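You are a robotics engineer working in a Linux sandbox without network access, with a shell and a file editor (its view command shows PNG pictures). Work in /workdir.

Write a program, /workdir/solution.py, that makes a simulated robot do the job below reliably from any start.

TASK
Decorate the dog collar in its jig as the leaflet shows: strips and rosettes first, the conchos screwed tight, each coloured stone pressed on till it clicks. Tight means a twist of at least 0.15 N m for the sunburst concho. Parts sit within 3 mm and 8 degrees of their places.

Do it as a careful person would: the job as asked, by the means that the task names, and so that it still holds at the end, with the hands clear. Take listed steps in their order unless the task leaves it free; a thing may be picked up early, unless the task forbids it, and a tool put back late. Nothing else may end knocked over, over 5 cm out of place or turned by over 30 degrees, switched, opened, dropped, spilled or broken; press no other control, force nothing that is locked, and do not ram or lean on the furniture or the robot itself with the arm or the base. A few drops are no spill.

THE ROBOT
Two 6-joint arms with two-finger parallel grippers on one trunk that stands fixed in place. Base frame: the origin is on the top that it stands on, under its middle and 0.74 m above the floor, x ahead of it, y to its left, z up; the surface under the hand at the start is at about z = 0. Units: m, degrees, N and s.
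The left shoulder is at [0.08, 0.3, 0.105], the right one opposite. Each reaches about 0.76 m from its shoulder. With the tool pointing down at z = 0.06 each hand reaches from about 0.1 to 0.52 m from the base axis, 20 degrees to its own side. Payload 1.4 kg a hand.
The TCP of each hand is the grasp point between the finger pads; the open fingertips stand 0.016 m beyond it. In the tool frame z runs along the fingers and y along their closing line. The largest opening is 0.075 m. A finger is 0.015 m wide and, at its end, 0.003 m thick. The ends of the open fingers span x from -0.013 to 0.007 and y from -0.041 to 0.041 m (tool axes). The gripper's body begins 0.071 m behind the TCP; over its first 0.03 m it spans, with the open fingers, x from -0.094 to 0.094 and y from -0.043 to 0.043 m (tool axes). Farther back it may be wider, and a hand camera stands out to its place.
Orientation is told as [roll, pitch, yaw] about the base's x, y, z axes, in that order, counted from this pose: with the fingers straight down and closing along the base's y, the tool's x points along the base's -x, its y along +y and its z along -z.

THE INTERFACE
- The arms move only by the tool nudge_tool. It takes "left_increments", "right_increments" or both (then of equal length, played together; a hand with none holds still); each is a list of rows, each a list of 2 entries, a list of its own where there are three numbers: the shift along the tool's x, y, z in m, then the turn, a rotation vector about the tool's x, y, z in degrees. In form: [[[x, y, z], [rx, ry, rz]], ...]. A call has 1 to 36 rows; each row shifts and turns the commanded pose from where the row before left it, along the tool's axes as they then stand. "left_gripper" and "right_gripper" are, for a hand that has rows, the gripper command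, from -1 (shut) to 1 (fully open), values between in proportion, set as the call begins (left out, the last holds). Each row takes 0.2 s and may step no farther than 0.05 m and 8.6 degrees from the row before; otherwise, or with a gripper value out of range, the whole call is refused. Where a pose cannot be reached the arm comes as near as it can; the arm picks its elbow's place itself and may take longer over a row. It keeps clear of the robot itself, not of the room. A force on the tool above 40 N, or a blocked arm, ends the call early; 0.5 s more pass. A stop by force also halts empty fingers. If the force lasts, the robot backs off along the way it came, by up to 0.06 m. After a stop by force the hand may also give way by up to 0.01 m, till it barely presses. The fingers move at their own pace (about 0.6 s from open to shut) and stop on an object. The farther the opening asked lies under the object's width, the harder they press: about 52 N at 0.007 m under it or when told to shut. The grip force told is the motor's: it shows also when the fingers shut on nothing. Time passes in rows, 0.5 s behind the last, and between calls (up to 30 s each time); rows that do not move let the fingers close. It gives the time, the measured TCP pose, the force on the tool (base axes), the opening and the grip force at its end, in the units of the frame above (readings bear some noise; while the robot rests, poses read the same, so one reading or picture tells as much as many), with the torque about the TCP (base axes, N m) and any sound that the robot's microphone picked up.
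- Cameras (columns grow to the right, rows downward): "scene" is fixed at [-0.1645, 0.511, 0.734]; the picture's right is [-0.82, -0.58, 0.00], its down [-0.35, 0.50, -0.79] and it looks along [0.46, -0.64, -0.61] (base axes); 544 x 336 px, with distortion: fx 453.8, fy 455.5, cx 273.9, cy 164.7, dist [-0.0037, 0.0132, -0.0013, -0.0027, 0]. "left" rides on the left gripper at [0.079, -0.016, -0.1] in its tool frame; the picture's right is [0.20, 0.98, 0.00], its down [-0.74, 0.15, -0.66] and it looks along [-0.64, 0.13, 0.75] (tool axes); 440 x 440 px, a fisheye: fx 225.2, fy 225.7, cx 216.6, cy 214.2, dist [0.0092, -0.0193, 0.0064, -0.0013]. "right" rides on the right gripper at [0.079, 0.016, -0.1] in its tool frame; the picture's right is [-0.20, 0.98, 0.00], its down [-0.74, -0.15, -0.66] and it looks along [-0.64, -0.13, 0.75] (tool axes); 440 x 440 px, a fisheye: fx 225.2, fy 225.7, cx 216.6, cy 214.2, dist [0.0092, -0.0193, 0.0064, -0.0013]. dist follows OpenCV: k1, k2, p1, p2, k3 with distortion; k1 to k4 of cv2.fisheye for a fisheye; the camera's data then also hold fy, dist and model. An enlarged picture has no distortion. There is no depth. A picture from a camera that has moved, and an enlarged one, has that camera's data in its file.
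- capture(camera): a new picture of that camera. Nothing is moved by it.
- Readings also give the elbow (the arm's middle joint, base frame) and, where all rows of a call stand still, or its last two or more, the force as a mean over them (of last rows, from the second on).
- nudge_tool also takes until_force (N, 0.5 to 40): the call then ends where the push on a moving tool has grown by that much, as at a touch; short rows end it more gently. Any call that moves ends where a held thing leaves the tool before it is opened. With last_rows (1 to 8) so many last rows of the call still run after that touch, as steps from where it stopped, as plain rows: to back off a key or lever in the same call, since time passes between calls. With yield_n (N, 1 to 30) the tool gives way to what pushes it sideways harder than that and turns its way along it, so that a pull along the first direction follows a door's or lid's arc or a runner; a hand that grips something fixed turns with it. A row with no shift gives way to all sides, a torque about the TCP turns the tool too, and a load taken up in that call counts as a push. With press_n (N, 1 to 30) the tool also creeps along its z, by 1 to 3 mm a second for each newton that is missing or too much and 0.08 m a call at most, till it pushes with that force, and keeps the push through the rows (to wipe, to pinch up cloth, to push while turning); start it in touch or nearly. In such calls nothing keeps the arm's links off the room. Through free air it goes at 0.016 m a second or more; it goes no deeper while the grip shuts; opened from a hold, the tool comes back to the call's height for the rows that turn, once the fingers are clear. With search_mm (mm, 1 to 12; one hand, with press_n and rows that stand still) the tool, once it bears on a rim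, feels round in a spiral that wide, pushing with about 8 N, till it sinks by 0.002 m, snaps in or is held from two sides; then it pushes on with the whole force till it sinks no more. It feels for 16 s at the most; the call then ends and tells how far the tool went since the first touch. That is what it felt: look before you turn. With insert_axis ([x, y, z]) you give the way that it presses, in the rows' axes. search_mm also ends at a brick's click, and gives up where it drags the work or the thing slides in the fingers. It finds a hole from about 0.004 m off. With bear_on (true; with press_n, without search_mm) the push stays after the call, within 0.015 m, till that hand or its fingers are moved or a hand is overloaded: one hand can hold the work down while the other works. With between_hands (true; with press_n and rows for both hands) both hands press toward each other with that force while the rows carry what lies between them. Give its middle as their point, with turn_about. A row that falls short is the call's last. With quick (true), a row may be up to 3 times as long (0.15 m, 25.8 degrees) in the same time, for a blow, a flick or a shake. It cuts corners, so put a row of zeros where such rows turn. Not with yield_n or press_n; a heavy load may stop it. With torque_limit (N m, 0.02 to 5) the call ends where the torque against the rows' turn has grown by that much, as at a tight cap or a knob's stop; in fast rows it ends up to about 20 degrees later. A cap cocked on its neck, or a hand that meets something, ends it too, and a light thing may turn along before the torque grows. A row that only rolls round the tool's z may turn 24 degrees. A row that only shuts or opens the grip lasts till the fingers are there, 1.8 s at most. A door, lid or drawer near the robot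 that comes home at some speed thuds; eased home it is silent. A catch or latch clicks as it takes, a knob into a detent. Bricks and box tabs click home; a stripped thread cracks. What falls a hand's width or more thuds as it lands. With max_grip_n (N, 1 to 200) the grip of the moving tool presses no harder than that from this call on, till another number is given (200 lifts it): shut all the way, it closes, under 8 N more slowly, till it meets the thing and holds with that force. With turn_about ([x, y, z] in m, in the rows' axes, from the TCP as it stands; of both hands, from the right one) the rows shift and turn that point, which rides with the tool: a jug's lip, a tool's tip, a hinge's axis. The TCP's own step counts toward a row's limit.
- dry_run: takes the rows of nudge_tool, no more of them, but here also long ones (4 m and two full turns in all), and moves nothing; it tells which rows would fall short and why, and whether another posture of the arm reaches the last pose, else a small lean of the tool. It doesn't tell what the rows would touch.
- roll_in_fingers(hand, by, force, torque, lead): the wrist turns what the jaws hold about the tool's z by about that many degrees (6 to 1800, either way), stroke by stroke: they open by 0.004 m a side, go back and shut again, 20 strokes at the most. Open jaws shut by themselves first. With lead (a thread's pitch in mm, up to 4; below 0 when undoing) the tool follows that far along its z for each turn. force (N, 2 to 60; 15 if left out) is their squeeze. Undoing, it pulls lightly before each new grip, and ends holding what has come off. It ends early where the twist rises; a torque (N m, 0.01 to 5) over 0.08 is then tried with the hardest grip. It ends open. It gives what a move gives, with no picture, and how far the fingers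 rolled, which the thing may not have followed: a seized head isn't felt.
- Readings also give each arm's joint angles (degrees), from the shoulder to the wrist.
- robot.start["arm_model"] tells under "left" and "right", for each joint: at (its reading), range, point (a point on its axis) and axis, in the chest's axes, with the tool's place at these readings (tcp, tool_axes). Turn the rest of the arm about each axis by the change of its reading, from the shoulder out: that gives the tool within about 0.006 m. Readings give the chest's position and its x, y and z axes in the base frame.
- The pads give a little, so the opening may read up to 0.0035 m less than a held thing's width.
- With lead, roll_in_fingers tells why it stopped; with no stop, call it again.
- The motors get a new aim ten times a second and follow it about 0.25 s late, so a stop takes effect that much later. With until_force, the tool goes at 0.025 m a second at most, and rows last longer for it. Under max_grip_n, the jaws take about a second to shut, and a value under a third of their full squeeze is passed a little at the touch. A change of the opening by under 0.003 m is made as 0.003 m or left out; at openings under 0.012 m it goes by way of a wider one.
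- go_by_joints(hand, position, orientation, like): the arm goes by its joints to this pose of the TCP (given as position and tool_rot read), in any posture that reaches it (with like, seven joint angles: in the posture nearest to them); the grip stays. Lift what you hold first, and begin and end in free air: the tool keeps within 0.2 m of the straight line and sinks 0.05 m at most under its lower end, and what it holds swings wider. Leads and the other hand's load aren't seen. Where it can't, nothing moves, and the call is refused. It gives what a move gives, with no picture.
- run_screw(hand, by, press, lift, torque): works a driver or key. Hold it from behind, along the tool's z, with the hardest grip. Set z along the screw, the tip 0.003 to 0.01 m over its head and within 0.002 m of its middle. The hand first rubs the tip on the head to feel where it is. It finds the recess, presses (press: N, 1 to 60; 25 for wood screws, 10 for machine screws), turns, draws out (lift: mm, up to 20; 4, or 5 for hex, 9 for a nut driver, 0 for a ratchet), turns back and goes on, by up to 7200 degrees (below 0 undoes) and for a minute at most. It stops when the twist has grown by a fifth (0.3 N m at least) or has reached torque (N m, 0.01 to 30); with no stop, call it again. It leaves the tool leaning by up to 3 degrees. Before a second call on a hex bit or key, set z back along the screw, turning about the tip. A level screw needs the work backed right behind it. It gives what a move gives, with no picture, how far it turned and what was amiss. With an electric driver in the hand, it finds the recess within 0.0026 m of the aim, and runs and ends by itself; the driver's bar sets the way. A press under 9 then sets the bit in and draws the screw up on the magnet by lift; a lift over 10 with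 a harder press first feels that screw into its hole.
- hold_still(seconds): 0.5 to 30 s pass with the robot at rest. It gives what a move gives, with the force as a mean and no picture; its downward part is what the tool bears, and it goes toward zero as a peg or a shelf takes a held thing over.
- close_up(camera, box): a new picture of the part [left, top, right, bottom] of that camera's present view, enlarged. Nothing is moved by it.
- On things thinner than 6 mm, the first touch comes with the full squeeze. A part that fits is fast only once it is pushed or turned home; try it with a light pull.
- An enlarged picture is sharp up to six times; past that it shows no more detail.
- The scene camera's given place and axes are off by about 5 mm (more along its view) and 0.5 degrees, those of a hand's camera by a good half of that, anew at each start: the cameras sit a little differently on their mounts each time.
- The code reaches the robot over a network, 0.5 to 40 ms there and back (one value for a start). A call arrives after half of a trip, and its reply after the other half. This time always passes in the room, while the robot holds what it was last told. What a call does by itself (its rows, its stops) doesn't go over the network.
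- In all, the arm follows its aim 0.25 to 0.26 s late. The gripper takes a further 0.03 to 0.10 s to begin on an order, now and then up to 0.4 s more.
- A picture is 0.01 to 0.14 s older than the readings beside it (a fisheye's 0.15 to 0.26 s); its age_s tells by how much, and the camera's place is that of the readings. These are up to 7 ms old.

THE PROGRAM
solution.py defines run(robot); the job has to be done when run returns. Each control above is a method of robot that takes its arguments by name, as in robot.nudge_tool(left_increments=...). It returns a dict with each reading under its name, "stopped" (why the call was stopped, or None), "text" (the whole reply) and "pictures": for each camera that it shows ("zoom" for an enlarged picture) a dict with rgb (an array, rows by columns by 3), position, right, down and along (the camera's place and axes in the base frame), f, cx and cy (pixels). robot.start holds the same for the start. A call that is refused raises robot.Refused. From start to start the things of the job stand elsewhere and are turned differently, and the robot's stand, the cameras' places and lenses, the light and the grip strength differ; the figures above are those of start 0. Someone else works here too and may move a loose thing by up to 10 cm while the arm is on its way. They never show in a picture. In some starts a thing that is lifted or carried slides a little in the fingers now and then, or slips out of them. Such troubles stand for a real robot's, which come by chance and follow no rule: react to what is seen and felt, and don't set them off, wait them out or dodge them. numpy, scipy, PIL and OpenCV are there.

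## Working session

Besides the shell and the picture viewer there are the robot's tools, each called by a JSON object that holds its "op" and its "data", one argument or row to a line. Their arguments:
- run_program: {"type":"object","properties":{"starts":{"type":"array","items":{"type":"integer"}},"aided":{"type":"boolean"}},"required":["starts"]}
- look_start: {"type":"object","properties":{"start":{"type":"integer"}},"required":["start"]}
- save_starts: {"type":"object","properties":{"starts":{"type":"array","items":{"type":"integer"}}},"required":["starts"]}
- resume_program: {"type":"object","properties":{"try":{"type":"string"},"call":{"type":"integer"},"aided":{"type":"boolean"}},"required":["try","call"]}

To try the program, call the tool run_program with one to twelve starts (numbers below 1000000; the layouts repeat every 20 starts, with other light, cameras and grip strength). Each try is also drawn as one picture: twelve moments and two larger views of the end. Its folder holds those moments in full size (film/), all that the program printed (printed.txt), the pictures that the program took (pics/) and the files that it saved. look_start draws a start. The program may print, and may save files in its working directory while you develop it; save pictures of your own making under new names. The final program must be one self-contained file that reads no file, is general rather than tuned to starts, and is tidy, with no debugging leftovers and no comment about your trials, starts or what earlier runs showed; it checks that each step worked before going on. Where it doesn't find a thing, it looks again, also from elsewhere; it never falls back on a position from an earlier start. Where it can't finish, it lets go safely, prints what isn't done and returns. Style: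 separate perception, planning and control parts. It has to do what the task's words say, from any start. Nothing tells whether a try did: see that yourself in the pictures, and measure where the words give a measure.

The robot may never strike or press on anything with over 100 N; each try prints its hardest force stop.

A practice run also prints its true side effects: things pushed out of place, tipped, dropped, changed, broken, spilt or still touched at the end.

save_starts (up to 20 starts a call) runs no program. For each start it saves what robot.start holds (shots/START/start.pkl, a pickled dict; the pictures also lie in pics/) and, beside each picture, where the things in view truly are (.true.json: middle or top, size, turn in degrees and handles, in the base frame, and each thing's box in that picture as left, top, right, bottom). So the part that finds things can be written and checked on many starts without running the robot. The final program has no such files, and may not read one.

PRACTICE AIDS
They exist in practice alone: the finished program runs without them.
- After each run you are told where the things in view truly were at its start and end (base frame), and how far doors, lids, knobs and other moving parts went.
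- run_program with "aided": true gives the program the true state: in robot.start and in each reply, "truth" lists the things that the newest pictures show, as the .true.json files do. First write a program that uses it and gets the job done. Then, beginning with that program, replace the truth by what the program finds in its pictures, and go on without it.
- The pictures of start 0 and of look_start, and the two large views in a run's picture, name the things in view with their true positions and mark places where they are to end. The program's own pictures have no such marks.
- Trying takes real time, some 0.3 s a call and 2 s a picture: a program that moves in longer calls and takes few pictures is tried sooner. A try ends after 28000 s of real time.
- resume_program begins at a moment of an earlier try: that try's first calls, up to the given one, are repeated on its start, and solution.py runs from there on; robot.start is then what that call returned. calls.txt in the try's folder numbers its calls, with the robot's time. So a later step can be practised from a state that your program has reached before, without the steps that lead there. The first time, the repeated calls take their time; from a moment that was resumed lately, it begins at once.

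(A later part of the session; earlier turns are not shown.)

```bash
cd /workdir && cat src/e_plan.py
```

```text
# ======================================================================================
# Planning
# ======================================================================================

def cheapest(options, further_cost, limit):
    """The (cost, option) that costs least with its further cost, which is found only at need.

    further_cost(option, allowance) gives that cost and the option as it is to be told.
    """
    best = (limit, None)
    for cost, option in sorted(options, key=lambda pair: pair[0]):
        if cost >= best[0]:
            break
        more, option = further_cost(option, best[0] - cost)
        if cost + more < best[0]:
            best = (cost + more, option)
    return best


def tool_axes(yaw, pitch=0.0, roll=0.0):
    """Fingers down, turned about the vertical, then about the closing line and across it."""
    return rotation(yaw * UP) @ rotation([0, pitch, 0]) @ rotation([roll, 0, 0]) @ TOOL_DOWN


def tool_yaw(tool):
    return yaw_of(tool @ pose(axes=TOOL_DOWN))


def is_near(tool, other, angle):
    """Whether the one pose is about over the other and turned from it by less than the angle."""
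    step = difference(tool, other)
    return np.linalg.norm(step[:2]) < 0.015 and np.linalg.norm(step[3:]) < angle


def between_pads(held):
    """The part as the pads will hold it: midway between them and square to them."""
    frame, across = held.frame, np.array([0.0, 1.0, 0.0])
    square = turn_onto(frame[:3, 2], frame[:3, 2] * (1 - across))
    if held.shape.name == "strip":
        square = turn_onto(frame[:3, 0], across * np.sign(frame[1, 0]))
    twist = np.r_[-held.middle * across, rotation_vector(square)]
    return Part(held.shape, motion(twist, held.middle) @ frame, held.misses)


@dataclass
class Grasp:
    """A way to take a part; grip is the part's pose in the tool's frame."""

    hand: object
    part: Part
    grip: np.ndarray
    opening: float

    @property
    def tool(self):
        return self.part.frame @ inverse(self.grip)


class Planner:
    """Chooses grasps, places and routes that the arms reach and that keep clear of things.

    A cost of 1 is a small drawback, one of 10 as bad as putting a part down in between.
    """

    CRUISE, LANE, SPARE = 0.075, 0.09, 5 * MM
    # A part is seated at no more tilt in the fingers; a straighter elbow holds the tool badly.
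    MOST_TILT, STRAIGHT_ELBOW = 12 * DEG, 58 * DEG
    PITCHES = np.array([0, 6, -6, 12, -12, 20, -20, 28, -28, 35, -35, 40, -40, 44, -44]) * DEG
    # The leaflets lean back behind the board; nothing of them stands before this plane.
    LEAFLET = (np.array([0.24, 0.0, 0.0]), unit([-1.0, 0.0, 0.58]))
    # How far the fingertips reach past the middle of a part's wall, the best first.
    DEPTHS = {"stone": (0.6, -0.2, -1.0), "concho": (0.8, -0.2, -1.2),
              "rosette": (2.0, 1.2, 0.6), "strip": (1.5, 1.0, 0.6)}

    def __init__(self, scene, hands):
        self.scene, self.hands = scene, hands
        self.working, self.balked = hands[0], []

    # ---- what a pose costs

    def heading(self, hand, point):
        return unit((point - apply(hand.model.base, hand.chain.points[0])) * [1, 1, 0])

    def span(self, hand, point):
        """How far the point lies from the arm's foot."""
        return np.linalg.norm(apply(inverse(hand.model.base), point)[:2] - hand.chain.points[0, :2])

    def crowding(self, hand, joints):
        """The cost of coming near the leaflets, the other hand and the robot's own body."""
        tool, told = hand.model.tool(joints), hand.chain.forward(joints)
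        wrist = apply(tool, Gripper.WRIST)
        bulk = np.vstack([apply(tool, np.vstack([Gripper.PALM, Gripper.CAMERA, Gripper.TIP * UP])),
                          wrist + 0.08 * self.heading(hand, wrist)])
        leaflet = ((bulk - self.LEAFLET[0]) @ self.LEAFLET[1]).min()
        idle = next(other for other in self.hands if other is not hand)
        aside = self.parking(idle) if idle is self.working else idle.tool
        other = Gripper.BODY.distance(apply(inverse(aside), bulk)).min()
        foot = hand.chain.points[0, :2]
        palm = apply(told, Gripper.skin(0.04))[:, :2]
        lens = apply(told, hand.model.mount[:3, 3])[:2]
        body = min(np.linalg.norm(palm[:-1] - foot, axis=1).min() - 0.052,
                   np.linalg.norm(lens - foot) - 0.09, np.linalg.norm(palm, axis=1).min() - 0.055)
        lacks = [(6 * MM - leaflet) / (5 * MM), (0.05 - other) / (6 * MM), (5 * MM - body) / (2 * MM)]
        return (np.maximum(lacks, 0.0) ** 2).sum()

    def reach_cost(self, hand, tool, rise):
        """The cost of the arm's postures from this pose to one that much higher."""
        joints = hand.model.joints_for(tool)
        above = None if joints is None else hand.model.joints_for(shifted(tool, rise * UP), joints)
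        margin = -1 if above is None else min(hand.chain.margin(joints), hand.chain.margin(above))
        if margin < 1.5 * DEG:
            return np.inf
        balks = sum(owner is hand and is_near(tool, goal, 30 * DEG) for owner, goal in self.balked)
        stretch = max(0.0, self.STRAIGHT_ELBOW - joints[2]) / (7 * DEG)
        return max(0.0, 2 - margin / (3 * DEG)) + stretch ** 2 + self.crowding(hand, joints) + 6 * balks

    def touch_cost(self, tool, openings, solids):
        """The cost of the hand's coming near these low things; above them it may come nearer."""
        points = apply(tool, np.vstack([Gripper.skin(opening) for opening in openings]))
        points = points[points[:, 2] < 0.04]
        both = np.vstack([points, points + 3 * MM * UP])
        gaps = np.min([solid.distance(both) for solid in solids], axis=0) / MM
        return 8 * max(0.0, 0.3 - gaps.min()) + 0.6 * max(0.0, 3.3 - gaps[len(points):].min()) ** 2

    def snag_cost(self, grasp, solids):
        """The cost of a thing's lying so close under the part that the fingers may shut on it."""
        low = shifted(grasp.tool, -1.5 * MM * UP)
        wide, shut = (apply(low, Gripper.skin(opening))
                      for opening in (grasp.opening, 2 * grasp.part.shape.RADIUS))
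        return 8 * any(solid.distance(shut).min() < 0 < solid.distance(wide).min() for solid in solids)

    def handicap(self, hand, seat):
        """The cost of this hand's working at the seat: of a long reach and of short strokes."""
        cost = 20 * max(0.0, self.span(hand, seat.frame[:3, 3]) - 0.40)
        if seat.shape.name == "concho":
            first, last = self.sweep(hand, self.usual_grip(seat.shape), seat) or (0.0, 0.0)
            cost += 4 * max(0.0, 150 * DEG / max(first - last, 15 * DEG) - 1)
        return cost

    def hiding_cost(self, hand, tool, part, solids):
        """The cost of things' standing between the hand's camera and the part."""
        eye = apply(tool, hand.model.mount[:3, 3])
        points = part.middle + circle(0.7 * part.shape.RADIUS, 2 * MM, 8)
        hidden = [solid.hides(eye, points, 0.0) for solid in solids if solid.top > points[0, 2]]
        return 25 * np.any(hidden, axis=0).mean() ** 2 if hidden else 0.0

    def solids_near(self, point, **which):
        return [solid for solid in self.scene.solids(**which) if solid.distance(point[None])[0] < 0.15]

    # ---- grasps

    def grip_for(self, shape, axes, depth, offset=0.0, along=0.0):
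        """The pose in the tool's frame of a part whose axes there are given."""
        lower_edge = max(0.0, shape.RADIUS * abs(axes[1, 2]) - shape.WAIST + 1.5 * MM)
        point = np.array([offset, 0, Gripper.TIP - depth * MM - lower_edge])
        return pose(point, axes) @ pose([0, -along, -shape.WAIST])

    def usual_grip(self, shape):
        turn = rotation(np.pi / 2 * UP) if shape.name == "strip" else np.eye(3)
        return self.grip_for(shape, TOOL_DOWN @ turn, self.DEPTHS[shape.name][0])

    def approaches(self, hand, part, seat_yaws):
        """The tool's orientations that grip the part by its wall, each with its own cost.

        The hand can be at the part's seat with these yaws; the less it has to turn, the better.
        """
        axis, strip = part.frame[:3, 2], part.shape.name == "strip"
        across = part.frame[:3, 0] if strip else np.cross(UP, axis)
        first = np.arctan2(-across[0], across[1]) if strip or np.linalg.norm(across) > 0.1 else 0.0
        for yaw in wrapped(first + np.arange(0, 360, 180 if strip else 15) * DEG):
            aligned = np.arctan2(axis @ rotation(yaw * UP)[:, 0], axis[2])
            turn = (min(np.abs(wrapped(seat_yaws - yaw)), default=0.0)
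                    + 0.3 * abs(wrapped(yaw - tool_yaw(hand.tool))))
            rolls = (0, -0.1, 0.1) + (-0.25, 0.25, -0.4, 0.4) * strip
            for pitch, roll in product([*self.PITCHES, np.clip(aligned, -0.7, 0.7)], rolls):
                axes = tool_axes(yaw, pitch, roll)
                skew, tilt = abs(axes[:, 1] @ axis), abs(wrapped(aligned - pitch))
                if skew > (0.4 if strip else 0.2):
                    continue
                cost = (0.5 * (pitch / (20 * DEG)) ** 2 + 100 * skew ** 2 + 5 * abs(roll)
                        + 0.3 * (yaw / (90 * DEG)) ** 2 + turn)
                if len(seat_yaws) and tilt < self.MOST_TILT:
                    cost += 1.5 * (tilt / self.MOST_TILT) ** 2
                else:
                    cost += 10 + tilt / (20 * DEG) + max(0.0, tilt - 70 * DEG) / (3 * DEG)
                cost += sum(1 + 3 * (owner is hand and np.trace(missed[:3, :3].T @ axes) > 2.85)
                            for owner, missed in part.misses)
                yield cost, axes

    def grips(self, hand, part, axes):
        """The grasps at this orientation, each with its own cost."""
        shape, strip = part.shape, part.shape.name == "strip"
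        shifts = ([(0, along * MM) for along in (0, -8, 8, -16, 16, -24, 24)] if strip
                  else [(offset * MM, 0) for offset in (0, -2.5, 2.5)])
        for (rank, depth), (offset, along), (narrow, spare) in product(
                enumerate(self.DEPTHS[shape.name]), shifts, ((0, 10 * MM), (0.8, 6 * MM))):
            grip = self.grip_for(shape, axes.T @ part.frame[:3, :3], depth, offset, along)
            grasp = Grasp(hand, part, grip, 2 * shape.RADIUS + spare)
            again = sum(np.linalg.norm((missed - grasp.tool)[:3, 3]) < 4 * MM
                        for _, missed in part.misses if strip)
            yield 0.8 * rank + abs(offset) / (2.5 * MM) + abs(along) / (25 * MM) + narrow + 2 * again, grasp

    def is_over(self, grasp, angle):
        """Whether the working hand already hovers where the grasp needs it."""
        return grasp.hand is self.working and is_near(grasp.tool, grasp.hand.tool, angle)

    def grasp(self, seat, inertia=0.0):
        """The best grasp at a known part that is next for the seat, or None.

        inertia is the cost of any grasp for which the working hand has to go elsewhere.
        """
        options, usual = [], self.usual_grip(seat.shape)
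        parts = self.scene.next_for(seat)
        begun = any(self.scene.is_on(part, seat) for part in parts)
        solids = {part: self.solids_near(part.middle, without=part) for part in parts}
        for hand in self.hands:
            yaws = np.array([tool_yaw(self.holding(usual, seat, yaw, seat.height))
                             for _, yaw in self.seatings(hand, usual, seat)])
            handicap = min(self.handicap(hand, seat), np.inf if begun else 5)
            for part in solids:
                far = self.span(hand, part.middle)
                way = np.linalg.norm(part.middle - hand.tool[:3, 3]) + abs(part.middle[1] - seat.y)
                common = handicap + 2 * way + 20 * max(0.0, far - 0.36) + 50 * max(0.0, far - 0.48)
                options += [(common + cost, (hand, part, axes))
                            for cost, axes in self.approaches(hand, part, yaws) if far < 0.56]

        def fingers_cost(grasp, _):
            near, openings = solids[grasp.part], (grasp.opening, 2 * grasp.part.shape.RADIUS)
            return self.touch_cost(grasp.tool, openings, near) + self.snag_cost(grasp, near), grasp

        def further_cost(option, allowance):
            hand, part, axes = option
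            tool = pose(part.middle - (Gripper.TIP + 2 * MM) * axes[:, 2], axes)
            reach = self.reach_cost(hand, tool, part.shape.HEIGHT + 5 * MM)
            if reach < allowance and seat.base:
                reach += self.hiding_cost(hand, tool, part, solids[part])
            grasps = [(reach + cost + inertia * (not self.is_over(grasp, 30 * DEG)), grasp)
                      for cost, grasp in (self.grips(*option) if reach < allowance else ())]
            cost, grasp = cheapest(grasps, fingers_cost, allowance)
            return (np.inf, None) if grasp is None else (cost, grasp)

        return cheapest(options, further_cost, 120)[1]

    # ---- places

    def holding(self, grip, seat, yaw, height):
        """The tool's pose that holds the part over the seat, turned by yaw from its own turn."""
        place = self.scene.seated(seat).frame
        return place @ pose((height - seat.height) * UP, rotation(yaw * UP)) @ inverse(grip)

    def seatings(self, hand, grip, seat):
        """The part's yaws on the seat that the hand can hold, with their costs, anticlockwise."""
        shape = seat.shape
        if angle_between(grip[:3, 2], -UP) > self.MOST_TILT + 4 * DEG:
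            return []
        level = self.holding(grip, seat, 0.0, seat.height)
        ahead = yaw_of(pose(axes=turn_onto([1, 0, 0], self.heading(hand, level[:3, 3]))))
        step = shape.period if shape.name in ("strip", "rosette") else 15 * DEG
        middle = np.round((ahead - tool_yaw(level)) / step)
        solids, found = self.solids_near(level[:3, 3]), []
        for yaw in (middle + np.arange(-np.ceil(2 / step), np.ceil(2 / step) + 1)) * step:
            tool = self.holding(grip, seat, yaw, seat.height + 1 * MM)
            cost = self.reach_cost(hand, tool, seat.entry - seat.height + 5 * MM)
            cost += self.touch_cost(tool, (2 * shape.RADIUS + self.SPARE,), solids)
            if cost < 25 and abs(yaw + tool_yaw(level) - ahead) < 2.2:
                found.append((cost, yaw))
        return found

    def seating(self, hand, seat):
        """The yaw at which to set the held part on its seat, or None."""
        grip = hand.held.frame
        if seat.shape.name == "concho":
            sweep = self.sweep(hand, grip, seat)
            return sweep and sweep[0]

        def turning(yaw):
            turn = tool_yaw(self.holding(grip, seat, yaw, seat.height))
            return abs(wrapped(turn - tool_yaw(hand.tool))) + 0.3 * abs(turn)

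        found = [(cost + turning(yaw), yaw) for cost, yaw in self.seatings(hand, grip, seat)]
        return min(found)[1] if found else None

    def sweep(self, hand, grip, seat, at_seat=False):
        """The first and last yaw of the longest clockwise stroke about the seat, or None.

        A hand that is at the seat already keeps to a stroke that it can turn into.
        """
        runs = []
        for cost, yaw in self.seatings(hand, grip, seat):
            if cost < 3:
                joined = runs and yaw - runs[-1][0] < 16 * DEG
                runs.append((yaw, runs[-1][1] if joined else yaw))
        now = tool_yaw(hand.tool) - tool_yaw(self.holding(grip, seat, 0.0, seat.height))

        def merit(run):
            length = run[0] - run[1]
            return length - 1.5 * at_seat * max(0.0, abs(wrapped(now - np.mean(run))) - length / 2)

        return max(runs, key=merit, default=None)

    def resting_place(self, hand, seat):
        """The tool's pose that sets the held part down, as upright as may be, for the seat."""
        held, scene = hand.held, self.scene
        usual = self.usual_grip(held.shape)
        takers = [other for other in self.hands
                  if self.seatings(other, self.usual_grip(seat.shape), seat)] or self.hands
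        on_board = level_grid((0.08, 0.16), (-0.24, 0.23), 0.02, Bench.BOARD[2]).reshape(-1, 3)
        beside = level_grid((0.08, 0.16), (0.03, 0.09), 0.02, 0.0).reshape(-1, 3)
        spots = np.vstack([on_board, beside + [0, Bench.BOARD[1][1], 0],
                           beside * [1, -1, 1] + [0, Bench.BOARD[1][0], 0]])
        length = np.outer(np.linspace(-1, 1, 9), [0, held.shape.SPAN - held.shape.RADIUS, 0])
        turns = []
        for turn, pitch in product(np.arange(-180, 180, 22.5) * DEG, self.PITCHES):
            axes = tool_axes(tool_yaw(hand.tool) + turn, pitch)
            part = Part(held.shape, pose(axes=axes) @ held.frame)
            if held.shape.name != "strip" or abs(part.frame[1, 1]) > 0.9:
                cost = part.tilt / (6 * DEG) + 0.5 * (pitch / (20 * DEG)) ** 2 + 0.5 * abs(turn)
                turns.append((cost, (axes, part)))
        least = min(cost for cost, _ in turns)
        turns = [(cost - least, turn) for cost, turn in turns]

        def crowded(spot):
            room = min(solid.distance(spot + length + 3 * MM * UP).min() for solid in scene.solids()
                       if solid.top > spot[2] + 1 * MM) - held.shape.RADIUS
            return (max(0.0, 0.02 - room) / (5 * MM)) ** 2

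        def best_turn(spot, allowance):
            solids = self.solids_near(spot)
            taking = min(self.reach_cost(taker, shifted(pose(axes=rotation(yaw * UP)) @ inverse(usual), spot),
                                         0.03) for taker in takers for yaw in (0, np.pi))

            def cost_of(turn, _):
                axes, part = turn
                under = np.r_[part.middle[:2], part.solid.corners[:, 2].min()]
                tool = pose(spot - under, axes)
                cost = self.touch_cost(shifted(tool, 1 * MM * UP), (2 * held.shape.RADIUS + self.SPARE,),
                                       solids)
                return cost + self.reach_cost(hand, tool, 0.02), tool

            cost, tool = cheapest(turns, cost_of, allowance - taking)
            return (np.inf, None) if tool is None else (cost + taking, tool)

        options = [(crowded(spot) + 3 * np.linalg.norm(spot - hand.tool[:3, 3]) + abs(spot[1] - seat.y),
                    spot) for spot in spots]
        return cheapest(options, best_turn, 40)[1]

    # ---- routes and views

    def reachable(self, hand, tool):
        """The pose, leant outward as far as the arm needs to reach it; None if that fails."""
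        axis = np.cross(self.heading(hand, tool[:3, 3]), UP)
        for lean in np.arange(0, 45, 3) * DEG:
            leant = pose(tool[:3, 3], rotation(lean * axis) @ tool[:3, :3])
            joints = hand.model.joints_for(leant)
            if joints is not None and hand.chain.margin(joints) > 1 * DEG:
                return leant
        return None

    def route(self, hand, goal):
        """The poses by way of which the hand goes to the goal; None if it can't."""
        def raised(tool):
            return shifted(tool, max(0.0, self.CRUISE - tool[2, 3]) * UP)

        def in_lane(tool):
            place = np.r_[self.LANE, raised(tool)[1:3, 3]]
            swing = turn_onto(self.heading(hand, tool[:3, 3]), self.heading(hand, place))
            return pose(place, swing @ rotation(tool_yaw(tool) * UP) @ TOOL_DOWN)

        def cost_of(tools, _):
            tools = [self.reachable(hand, tool) for tool in tools]
            if any(tool is None for tool in tools):
                return np.inf, None
            postures = [hand.joints]
            for tool in tools:
                postures += hand.chain.ramp(postures[-1], hand.model.joints_for(tool))
            return max(self.crowding(hand, joints) for joints in postures), tools

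        start = hand.tool
        options = [(0.5 * len(lanes), [raised(start), *map(in_lane, lanes), raised(goal), goal])
                   for lanes in ((), (start,), (goal,), (start, goal))]
        if is_near(goal, start, 20 * DEG):
            options.append((-0.1, [goal]))
        return cheapest(options, cost_of, np.inf)[1]

    def views(self, round_number):
        """Hands and poses from which all of the table is seen; each round looks from elsewhere."""
        aside, nearer = ((0, 0), (0.045, 0.025), (-0.035, -0.02), (0.02, 0.05))[round_number % 4]
        places = ([(0.035, y) for y in (-0.24, -0.08, 0.08, 0.24)]
                  + [(0.13, y) for y in (0.275, 0.165, 0.055, -0.055, -0.165, -0.275)])
        for x, y in places:
            tool = pose([x - nearer, y + aside, 0.15], tool_axes(0.0, -3 * DEG))
            hand = self.hands[int(apply(inverse(self.hands[0].model.base), tool[:3, 3])[1] > 0)]
            for yaw in (0.0, 60 * DEG, -60 * DEG):
                view = self.reachable(hand, tool @ pose(axes=rotation(yaw * UP)))
                if view is not None and self.crowding(hand, hand.model.joints_for(view)) < 6:
                    yield hand, view
                    break

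    def parking(self, hand):
        place = apply(hand.model.base, np.r_[0.25, 1.2 * hand.chain.points[0, 1], 0.14])
        return pose([place[0], np.clip(place[1], -0.37, 0.47), 0.14], TOOL_DOWN)
```

```bash
cd /workdir && cat src/d_parts.py
```

```text
# --------------------------------------------------------------------------------------
# Finding the parts
# --------------------------------------------------------------------------------------

@dataclass(eq=False)
class Part:
    """A part and its pose; misses lists the hands and poses whose grasps at it failed."""

    shape: object
    frame: np.ndarray
    misses: list = field(default_factory=list)

    @property
    def middle(self):
        return apply(self.frame, self.shape.HEIGHT / 2 * UP)

    @property
    def tilt(self):
        return angle_between(self.frame[:3, 2], UP)

    @property
    def solid(self):
        return self.shape.solid.moved(self.frame)

    @property
    def close_up(self):
        """The ball that an enlarged picture of the part has to show."""
        return self.middle, self.shape.SPAN + 12 * MM

    @property
    def spine(self):
        """Points of its underside along its length, no nearer its ends than its sides."""
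        return apply(self.frame, np.outer(np.linspace(-1, 1, 21), [0, self.shape.SPAN - self.shape.RADIUS, 0]))

    def local(self, eye, up):
        return apply(inverse(self.frame), eye), up @ self.frame[:3, :3]

    def edges(self, eye, up):
        return self.shape.edges(*self.local(eye, up)).moved(self.frame)


def name_colours(features, names):
    """For each pixel's features, the index of the nearest of these colours of the palette."""
    palette = colour_features([PALETTE[name] for name in names])
    return np.linalg.norm((features[..., None, :] - palette) * [0.45, 1, 0.6], axis=-1).argmin(-1)


class TopView:
    """The wide picture of a look laid flat on the table, with each cell's colour named."""

    SPACING, LEVEL, RANGE = 2 * MM, 12 * MM, 0.34
    GRID = level_grid((-0.22, 0.32), (-0.45, 0.37), SPACING, LEVEL)
    GROUND = colour_features(Bench.paint(GRID))
    # For each kind of part: its colours, half the width and length of the patch that they
    # fill, and the least score of such a patch.
    PATCHES = {"strip": (["black"], 10 * MM, 40 * MM, 0.45),
               "rosette": (["red", "teal"], 15 * MM, 15 * MM, 0.55),
               "concho": (["silver", "white"], 11 * MM, 11 * MM, 0.5),
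               "stone": (["red", "blue", "white", "silver", "brass"], 6 * MM, 6 * MM, 0.3)}

    def __init__(self, look, base):
        self.look, picture = look, look.pictures[0]
        self.shown = self.shows(self.GRID) & ~self.robot(base)
        view = colour_features(picture.sample(picture.project(look.local(self.GRID))))
        view -= np.median((view - self.GROUND)[self.shown], axis=0)
        self.colours = np.array(list(PALETTE))[name_colours(view, PALETTE)]
        pale = np.isin(self.colours, ["white", "silver"]) & self.shown
        striking = np.isin(self.colours, ["red", "blue", "teal", "black"])
        self.free = self.shown & (striking | (self.stands_out(view) & ~self.fittings()
                                              & ~(pale & self.sheets(pale))))

    def robot(self, base):
        """The cells that the robot stands on, and those behind it."""
        x, y, _ = np.moveaxis(apply(inverse(base), self.GRID), -1, 0)
        return (x < 0.03) | (np.hypot(x, y) < 0.07) | ((x < 0.112) & (np.abs(np.abs(y) - 0.3) < 0.12))

    def shows(self, points):
        look, picture = self.look, self.look.pictures[0]
        shown = (picture.shows(picture.project(look.local(points)))
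                 & (np.linalg.norm(points - look.eye, axis=-1) < self.RANGE))
        shown[shown] = ~look.hidden(points[shown], 3 * MM)
        return shown

    def fittings(self):
        """The cells that show the jig's rim, the buckle, a pin or a post."""
        strap = (Bench.TROUGH[0], (-0.24, Bench.BUCKLE[1][0]))
        fixed = within(self.GRID, Bench.JIG, 4 * MM) & ~within(self.GRID, strap, -3 * MM)
        for y in Collar.PINS + Collar.POSTS:
            ray = np.array([0, y, 0.019]) - self.look.eye
            cell = self.look.eye + ray * (self.LEVEL - self.look.eye[2]) / ray[2]
            fixed |= np.linalg.norm(self.GRID - cell, axis=-1) < 7 * MM
        return fixed

    def sheets(self, pale):
        """The pale areas that are too wide for a part: the leaflet, or a glare."""
        share = cv2.blur((pale | ~self.shown).astype(np.float32), (19, 19))
        return cv2.dilate(((share > 0.8) & pale).astype(np.uint8), np.ones((25, 25))) > 0

    def stands_out(self, view):
        """The cells that differ from the ground about them more than shade and glare do."""
        excess = np.clip(128 + 40 * (view - self.GROUND), 0, 255).astype(np.uint8)
        nearest = distance_transform_edt(~self.shown, return_distances=False, return_indices=True)
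        ground = cv2.medianBlur(excess[tuple(nearest)], 25)
        return np.linalg.norm((excess / 40 - ground / 40) * [0.7, 1, 0.7], axis=-1) > 0.3

    def cover(self, part):
        """Leaves out the cells that show a known part."""
        near = ((np.linalg.norm(self.GRID - part.middle, axis=-1) < part.shape.SPAN + 0.04)
                & np.isin(self.colours, self.PATCHES[part.shape.name][0]))
        self.free[near] &= ~part.solid.hides(self.look.eye, 2 * self.GRID[near] - self.look.eye,
                                             2 * MM)

    def blobs(self):
        """The patches that could be parts, the largest kind first: kind, place and yaw."""
        def mean(mask, kernel):
            return cv2.filter2D(mask.astype(np.float32), -1, kernel / np.float32(kernel.sum()),
                                borderType=cv2.BORDER_CONSTANT)

        def from_line(offsets, half, yaw):
            offsets = np.abs(offsets @ rotation(yaw * UP))
            return np.hypot(offsets[..., 0], np.maximum(offsets[..., 1] - half, 0))

        found = []
        for kind, (colours, width, length, least) in self.PATCHES.items():
            coloured = np.isin(self.colours, colours) & self.free
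            span = (-length - 14 * MM, length + 15 * MM)
            cells, scores = level_grid(span, span, self.SPACING, 0), []
            yaws = np.arange(-90, 90, 10) * DEG if length > width else [0.0]
            for yaw in yaws:
                outside = from_line(cells, length - width, yaw) - width
                inside, around = outside < 0.1 * MM, np.abs(outside - 8.5 * MM) < 2 * MM
                clutter = mean(coloured, around) / np.maximum(mean(self.shown, around), 0.1)
                scores.append((mean(coloured, inside) - 1.5 * clutter)
                              * (mean(self.shown, inside) > 0.9))
            score, best = np.max(scores, axis=0), np.argmax(scores, axis=0)
            while score.max() > least:
                at = np.unravel_index(score.argmax(), score.shape)
                place, yaw = self.GRID[at], yaws[best[at]]
                for _ in range(3):
                    patch = from_line(self.GRID - place, length - width, yaw) < width + 6 * MM
                    place = self.GRID[patch & coloured].mean(0)
                found.append((kind, place, yaw))
                score[from_line(self.GRID - place, 2 * (length - width), yaw) < 2.4 * width] = 0
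                score[at] = 0
                self.free &= ~patch
        return found


def colour_at(look, points, names):
    """Which of the named colours the sharpest picture shows at these points; the last if none."""
    seen = np.array(list(PALETTE))[name_colours(look.features(points), PALETTE)]
    best = max(names[:-1], key=lambda name: (seen == name).sum())
    return best if (seen == best).mean() > 0.15 else names[-1]


def is_brass(look, points):
    _, warmth, redness = np.median(look.features(points), axis=0)
    return warmth > 0.55 and redness < 0.6


def is_fluted(look, part):
    """Whether a concho's wall, if it shines, shows the stripes that no plain bright edge has."""
    wall = part.shape.lit_wall(*part.local(look.eye, look.up))
    if len(wall) < 8:
        return True
    left, middle, right = (look.features(apply(part.frame, wall @ rotation(turn * DEG * UP)))[:, 0]
                           for turn in (-8, 0, 8))
    return np.median(np.abs(left + right - 2 * middle)) > 0.07


def face_fits(look, part):
    """Whether the part turns a face to the camera that bears it out: a stone's by its colour."""
    rise = unit(apply(inverse(part.frame), look.eye))[2]
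    if part.shape.name == "concho":
        return abs(rise) > 0.55 or is_fluted(look, part)
    if part.shape.name != "stone":
        return abs(rise) > 0.25
    if rise < -0.4:
        return is_brass(look, apply(part.frame, circle(1.2 * MM, 0.0, 12)))
    dome = apply(part.frame, circle(3 * MM, 11.5 * MM, 24))
    return rise < 0.2 or (colour_at(look, dome, Stone.COLOURS) == part.shape.colour
                          and not is_brass(look, dome))


def fit_part(look, part, covariance, reaches):
    """The part as the look shows it, sought from its given pose, and the fit."""
    fit = fit_edges([look], partial(part.edges, up=look.up), part.middle, covariance,
                    np.array(reaches) * MM)
    return Part(part.shape, fit.motion @ part.frame), fit


def best_fit(look, parts, covariance, reaches):
    """The best of the fits from these poses, and from where a repeating pattern may mislead."""
    def best_of(starts, steps, reaches):
        return max((fit_part(look, Part(shape, start.frame @ step), covariance, reaches)
                    for start, step in product(starts, steps)),
                   key=lambda found: found[1].score * (1.0 if face_fits(look, found[0]) else 0.5))

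    shape = parts[0].shape
    shares = (0, -1 / 3, 1 / 3) if 0 < shape.period < np.pi else (0,)
    part, fit = best_of(parts, [pose(axes=rotation(share * shape.period * UP)) for share in shares],
                        reaches)
    if shape.name == "strip":
        return best_of([part], [pose([0, count * STITCH, 0]) for count in range(-4, 5)], reaches[-4:])
    return part, fit


def identify(look, kind, place, yaw):
    """The part of that kind near the place, however it lies; None if there is none."""
    disc = place + np.vstack([circle(radius * MM, 0, 3 * radius) for radius in range(1, 8)])
    shape = {"strip": Strip, "concho": Concho,
             "rosette": lambda: Rosette(colour_at(look, disc, ("red", "teal"))),
             "stone": lambda: Stone(colour_at(look, disc, Stone.COLOURS))}[kind]()

    def starts(tilts, shifts, swings=(0,)):
        turns = [rotation((yaw + swing * DEG) * UP) @ rotation(tilt * DEG * axis) for swing in swings
                 for tilt, count in tilts for axis in circle(1.0, 0.0, count, np.pi / 2)]
        return [Part(shape, pose(place + shift, turn) @ pose(-shape.HEIGHT / 2 * UP))
                for turn, shift in product(turns, shifts)]

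    middle = [np.zeros(3)]
    if kind == "strip":
        shifts = np.outer([0, -6, 6, -14, 14], rotation(yaw * UP)[:, 1]) * MM
        rounds = [starts([(0, 1)], shifts[:3]), starts([(0, 1), (10, 4), (32, 2)], shifts),
                  starts([(0, 1), (10, 4), (24, 2)], shifts[:3], (-8, 8))]
    else:
        tilts = {"stone": [(35, 6), (90, 10), (145, 6), (180, 1)], "rosette": [(20, 4)],
                 "concho": [(30, 6), (65, 8), (90, 12), (115, 8), (150, 4), (180, 1)]}[kind]
        rounds = [starts([(0, 1)], middle),
                  starts([(0, 1)], circle(3 * MM, 0, 4)) + starts(tilts, middle)]
    doubt, best = spread(4 * MM, [8 * DEG, 8 * DEG, 12 * DEG]), []
    for parts in rounds:
        part, fit = best_fit(look, best + parts, doubt, (5, 3.5, 2.5, 1.5, 1, 0.6, 0.4))
        best = [part]
        if fit.support > 0.78 and face_fits(look, part):
            break
    return part if fit.score > 0.42 and face_fits(look, part) else None


def farther_by_size(look, part):
    """How much farther from the camera the part seems by its size in the picture."""
    sized, fit = fit_part(look, part, spread(2 * MM, 0.3 * DEG), (1.5, 1, 0.6, 0.4, 0.3))
    return (sized.middle - part.middle) @ unit(part.middle - look.eye) * (fit.support > 0.3)


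def along_sight(look, part, farther):
    return Part(part.shape, shifted(part.frame, farther * unit(part.middle - look.eye)))


def find_held(look, held):
    """The part in the fingers anew; the look and the part's pose are in the tool's frame.

    A stone's outline tells little of its tilt and depth. The tilt is kept unless it has
    slid; the depth comes from its size and from its lying midway between the pads.
    """
    stone, sight = held.shape.name == "stone", unit(held.middle - look.eye)
    doubt, fine = spread(0.8 * MM, [1.5 * DEG, 2 * DEG, 3 * DEG]), (1, 0.6, 0.4, 0.3)
    if stone:
        doubt, fine = spread(1.5 * MM, 0.5 * DEG), (1, 0.8, 0.8)
        doubt[:3, :3] -= 0.999 * (1.5 * MM) ** 2 * np.outer(sight, sight)
    found, fit = best_fit(look, [held], doubt, (3, 2, *fine))
    if fit.support < 0.55 or np.linalg.norm(found.middle - held.middle) > 2 * MM:
        slides = product((0, -4 * MM, 4 * MM), (0, 3 * MM), (0, -0.3, 0.3))
        starts = [Part(held.shape, motion(np.array([x, 0, z, 0, turn, 0]), held.middle) @ held.frame)
                  for x, z, turn in slides]
        doubt = spread([1.5 * MM, 0.7 * MM, 2 * MM], [1.5 * DEG, 10 * DEG, 3 * DEG])
        slid, other = best_fit(look, starts, doubt, (4, 2.5, 1.5, *fine))
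        plain_to_see = (np.linalg.norm(np.cross(slid.middle - held.middle, sight)) > 1 * MM
                        or angle_between(slid.frame[:3, 2], held.frame[:3, 2]) > 7 * DEG)
        if other.support > fit.support + 0.1 and (plain_to_see or not stone):
            found, fit = slid, other
    if stone:
        cues = [farther_by_size(look, found), -found.middle[1] / unit(found.middle - look.eye)[1]]
        found = along_sight(look, found, 0.7 * np.clip(cues, -4 * MM, 4 * MM).mean())
    return found if fit.support > 0.3 else None


class Scene:
    """What is known to lie where: the loose parts, the collar and its filled seats."""

    TABLE = Hull.box((-1, 1), (-1, 1), 0.0)
    ALIKE = {"stone": ["concho"], "concho": ["stone"]}

    def __init__(self, base):
        self.base, self.seats = base, leaflet_steps()
        self.bench, self.collar = Bench(), Collar()
        self.collar_pose = np.eye(4)
        self.loose, self.filled = [], []

    @property
    def open_seats(self):
        return [seat for seat in self.seats if seat not in self.filled]

    def seated(self, seat):
        return Part(seat.shape, self.collar_pose @ seat.frame)

    def is_on(self, part, seat):
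        """Whether the part sits over the seat's pin, at whatever depth."""
        offset = inverse(self.seated(seat).frame) @ part.frame
        askew = part.shape.name == "strip" and abs(wrapped(yaw_of(offset), np.pi)) > 4 * DEG
        return (np.linalg.norm(offset[:2, 3]) < 2.2 * MM and part.tilt < 10 * DEG and not askew
                and part.frame[2, 3] < seat.entry - 0.5 * MM)

    def has_room(self, part):
        """Whether the part can lie there: its middle is inside no floor and no fastened part."""
        solids = self.floors() + [placed.solid for placed in self.placed()]
        return all(solid.distance(part.middle[None])[0] > -1 * MM for solid in solids)

    def next_for(self, seat):
        """The loose parts of which one is to be taken next for the seat.

        First come those in its way, then one that is on its pin, then any that may suit it.
        """
        solid = self.seated(seat).solid
        suiting = [part for part in self.loose if seat.takes(part.shape)
                   or part.shape.name == seat.shape.name == "stone" and part.tilt > 100 * DEG]
        begun = [part for part in suiting if self.is_on(part, seat)]
        in_the_way = [part for part in self.loose if part not in begun and len(part.misses) < 4
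                      and solid.distance(part.spine).min() < part.shape.RADIUS + 12 * MM]
        return in_the_way or begun or suiting

    def note(self, part):
        """Takes the part for a loose one, instead of any like it that was thought to lie there."""
        self.loose = [other for other in self.loose if other.shape.name != part.shape.name
                      or np.linalg.norm(other.middle - part.middle) > part.shape.RADIUS] + [part]
        return part

    def placed(self):
        return [self.seated(seat) for seat in self.filled]

    def floors(self):
        return [self.TABLE] + self.bench.floors

    def solids(self, without=None, pins=True):
        spikes = self.bench.spikes + [pin.solid.moved(self.collar_pose)
                                      for pin in self.collar.pins if pins]
        return self.floors() + spikes + [part.solid for part in self.loose + self.placed()
                                         if part is not without]

    def on_collar(self, edges, eye, covers):
        """Edges of the collar at their place on the bench, but for those that seats' parts hide."""
        edges = edges.moved(self.collar_pose)
        for seat in covers:
            edges = edges[~self.seated(seat).solid.hides(eye, edges.points, 0.2 * MM)]
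        return edges

    def landmarks(self, eye):
        """The bench's edges, and the pins as near their usual places as the collar must be."""
        along = self.collar_pose[1, 3]
        pins = self.on_collar(self.collar.pin_edges(eye), eye, self.filled)
        return self.bench.edges(eye) + pins.moved(pose([0, np.clip(along, -MM, MM) - along, 0]))

    def find_collar(self, look, y):
        """Notes how the collar, which is loose in the jig, lies about y.

        Its stitches repeat, so the pins and the parts on them tell first which is which.
        """
        eye, known = look.eye, self.collar_pose
        near = [seat for seat in self.filled if abs(seat.y - y) < 0.11]
        stitches = self.collar.stitches[np.abs(self.collar.stitches.points[:, 1] - y) < 0.05]
        stitches = self.on_collar(stitches, eye, near)
        pins = self.on_collar(self.collar.pin_edges(eye), eye, self.filled)
        outlines = [self.on_collar(seat.shape.outline(apply(inverse(seat.frame), eye))
                                   .moved(seat.frame), eye, near[index + 1:])
                    for index, seat in enumerate(near) if seat.shape.name != "rosette"]
        marks = Edges.join([pins, stitches[np.abs(stitches.along[:, 1]) > 0.5], *outlines])

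        def fit_from(start, edges, shift, reaches):
            fit = fit_edges([look], lambda _: edges.moved(start), np.array([0, y, Collar.TOP]),
                            spread(shift, 0.4 * DEG), np.array(reaches) * MM)
            return fit.support, fit.motion @ start

        _, rough = max((fit_from(start, marks, [1 * MM, 2 * MM, 1 * MM], (3, 2, 1.2, 0.8, 0.6))
                        for start in (np.eye(4), inverse(known))), key=lambda tried: tried[0])
        support, fine = max((fit_from(shifted(rough, [0, phase * MM, 0]), stitches + pins, 0.7 * MM,
                                      (1, 0.6, 0.4, 0.3, 0.2)) for phase in (0, -1.3, 1.3)),
                            key=lambda tried: tried[0])
        if support > 0.3:
            self.collar_pose = fine @ known
        return support

    def find_on(self, look, seat):
        """The part that the look shows on the seat's pin, or None."""
        part, doubt = self.seated(seat), spread([seat.shape.PLAY, seat.shape.PLAY, 2 * MM], 2 * DEG)
        starts = [Part(part.shape, shifted(part.frame, rise * UP)) for rise in (0, 3 * MM)]
        part, fit = best_fit(look, starts, doubt, (3, 2, 1, 0.5, 0.3, 0.2))
        return part if fit.support > 0.42 and self.is_on(part, seat) else None

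    def find_threaded(self, look, part):
        """A concho or stone that was left on its pin, as the look shows it there; else None."""
        for seat in self.open_seats:
            if seat.base and seat.shape.name == part.shape.name and self.is_on(part, seat):
                self.find_collar(look, seat.y)
                found = self.find_on(look, seat)
                return found and Part(part.shape, found.frame)
        return None

    def rest(self, look, part):
        """The part, moved along the line of sight onto the thing that it lies on."""
        shape = part.shape
        rise = np.hypot(shape.RADIUS * part.frame[2, 0], shape.SPAN * part.frame[2, 1])
        flat = part.tilt < np.pi / 2 and rise < 1.5 * MM
        if flat:
            upright = rotation_vector(turn_onto(part.frame[:3, 2], UP))
            part = Part(shape, motion(np.r_[0, 0, 0, upright], part.middle) @ part.frame)
        corners = part.solid.corners
        core = np.vstack([part.middle + 0.7 * (corners - part.middle), part.middle])
        lowest = corners[corners[:, 2].argmin()]
        feet = part.spine if flat else lowest[None]
        ray = (part.middle - look.eye) / (part.middle - look.eye)[2]

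        def misfit(solid):
            shift = ray * (solid.top - lowest[2])
            afloat = max(0.0, solid.distance(feet + shift).min())
            sunk = max(0.0, *(-floor.distance(core + shift).min() for floor in self.floors()))
            return 2 * afloat + 2 * sunk + 0.3 * abs(shift[2])

        under = min(self.solids(), key=misfit)
        if misfit(under) > 4 * MM:
            return part
        part = Part(shape, shifted(part.frame, ray * (under.top - lowest[2])))
        tilt = 0.2 * DEG if flat else 2 * DEG
        doubt = spread([1.5 * MM, 1.5 * MM, 0.05 * MM], [tilt, tilt, 3 * DEG])
        part = fit_part(look, part, doubt, (1.5, 0.8, 0.5, 0.3, 0.2))[0]
        if flat and Bench.height(part.middle, 0.03) == 0:
            # Away from the bench's edges the camera's height is less sure.
            farther = farther_by_size(look, part)
            part = along_sight(look, part, farther - np.clip(farther, -2.2 * MM, 1.5 * MM))
        return part

    def discover(self, look, kind, place, yaw):
        """Notes the part that the look's last picture shows at the place, if there is one."""
        tries = [(look, name) for name in (kind, *self.ALIKE.get(kind, ()))]
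        if kind == "stone" and within(place, Bench.JIG, 0.025) and not within(place, Bench.JIG, -5 * MM):
            jig = Hull.box(*Bench.JIG), inverse(look.camera)
            tries.insert(1, (Look(look.pictures, look.camera, look.blockers + [jig]), kind))
        for view, name in tries:
            part = identify(view, name, place, yaw)
            part = part and self.rest(view, part)
            if part and self.has_room(part):
                return self.note(part)
        return None

    def refresh(self, look, part):
        """Finds a loose part anew in a look that enlarges it; forgets it if it is gone."""
        self.loose.remove(part)
        found, fit = best_fit(look, [part], spread(3 * MM, 5 * DEG), (4, 2.5, 1.5, 1, 0.6, 0.4, 0.3))
        found = self.find_threaded(look, part) or (
            fit.support > 0.7 and face_fits(look, found) and self.rest(look, found))
        if not (found and self.has_room(found)):
            found = self.discover(look, part.shape.name, part.middle, yaw_of(part.frame))
            if found is None or found.shape.name != part.shape.name:
                return False
            self.loose.remove(found)
        part.shape, part.frame = found.shape, found.frame
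        self.loose.append(part)
        return True

    def update(self, look, enlarge, sure=None):
        """Takes in a wide picture; enlarge(point, radius) adds a closer one to the look."""
        view = TopView(look, self.base)
        for part in self.placed():
            view.cover(part)
        blobs = view.blobs()
        beyond = np.array([2 * place - look.eye for _, place, _ in blobs]).reshape(-1, 3)
        for part in [part for part in self.loose if part is not sure]:
            missing = not part.solid.hides(look.eye, beyond, 1 * MM).any()
            if part in self.loose and missing and view.shows(part.solid.corners).all():
                self.refresh(enlarge(*part.close_up), part)
        for (kind, place, yaw), far in zip(blobs, beyond):
            if not any(part.solid.hides(look.eye, far[None], 3 * MM)[0] for part in self.loose):
                self.discover(enlarge(place, 0.065 if kind == "strip" else 0.03), kind, place, yaw)
```

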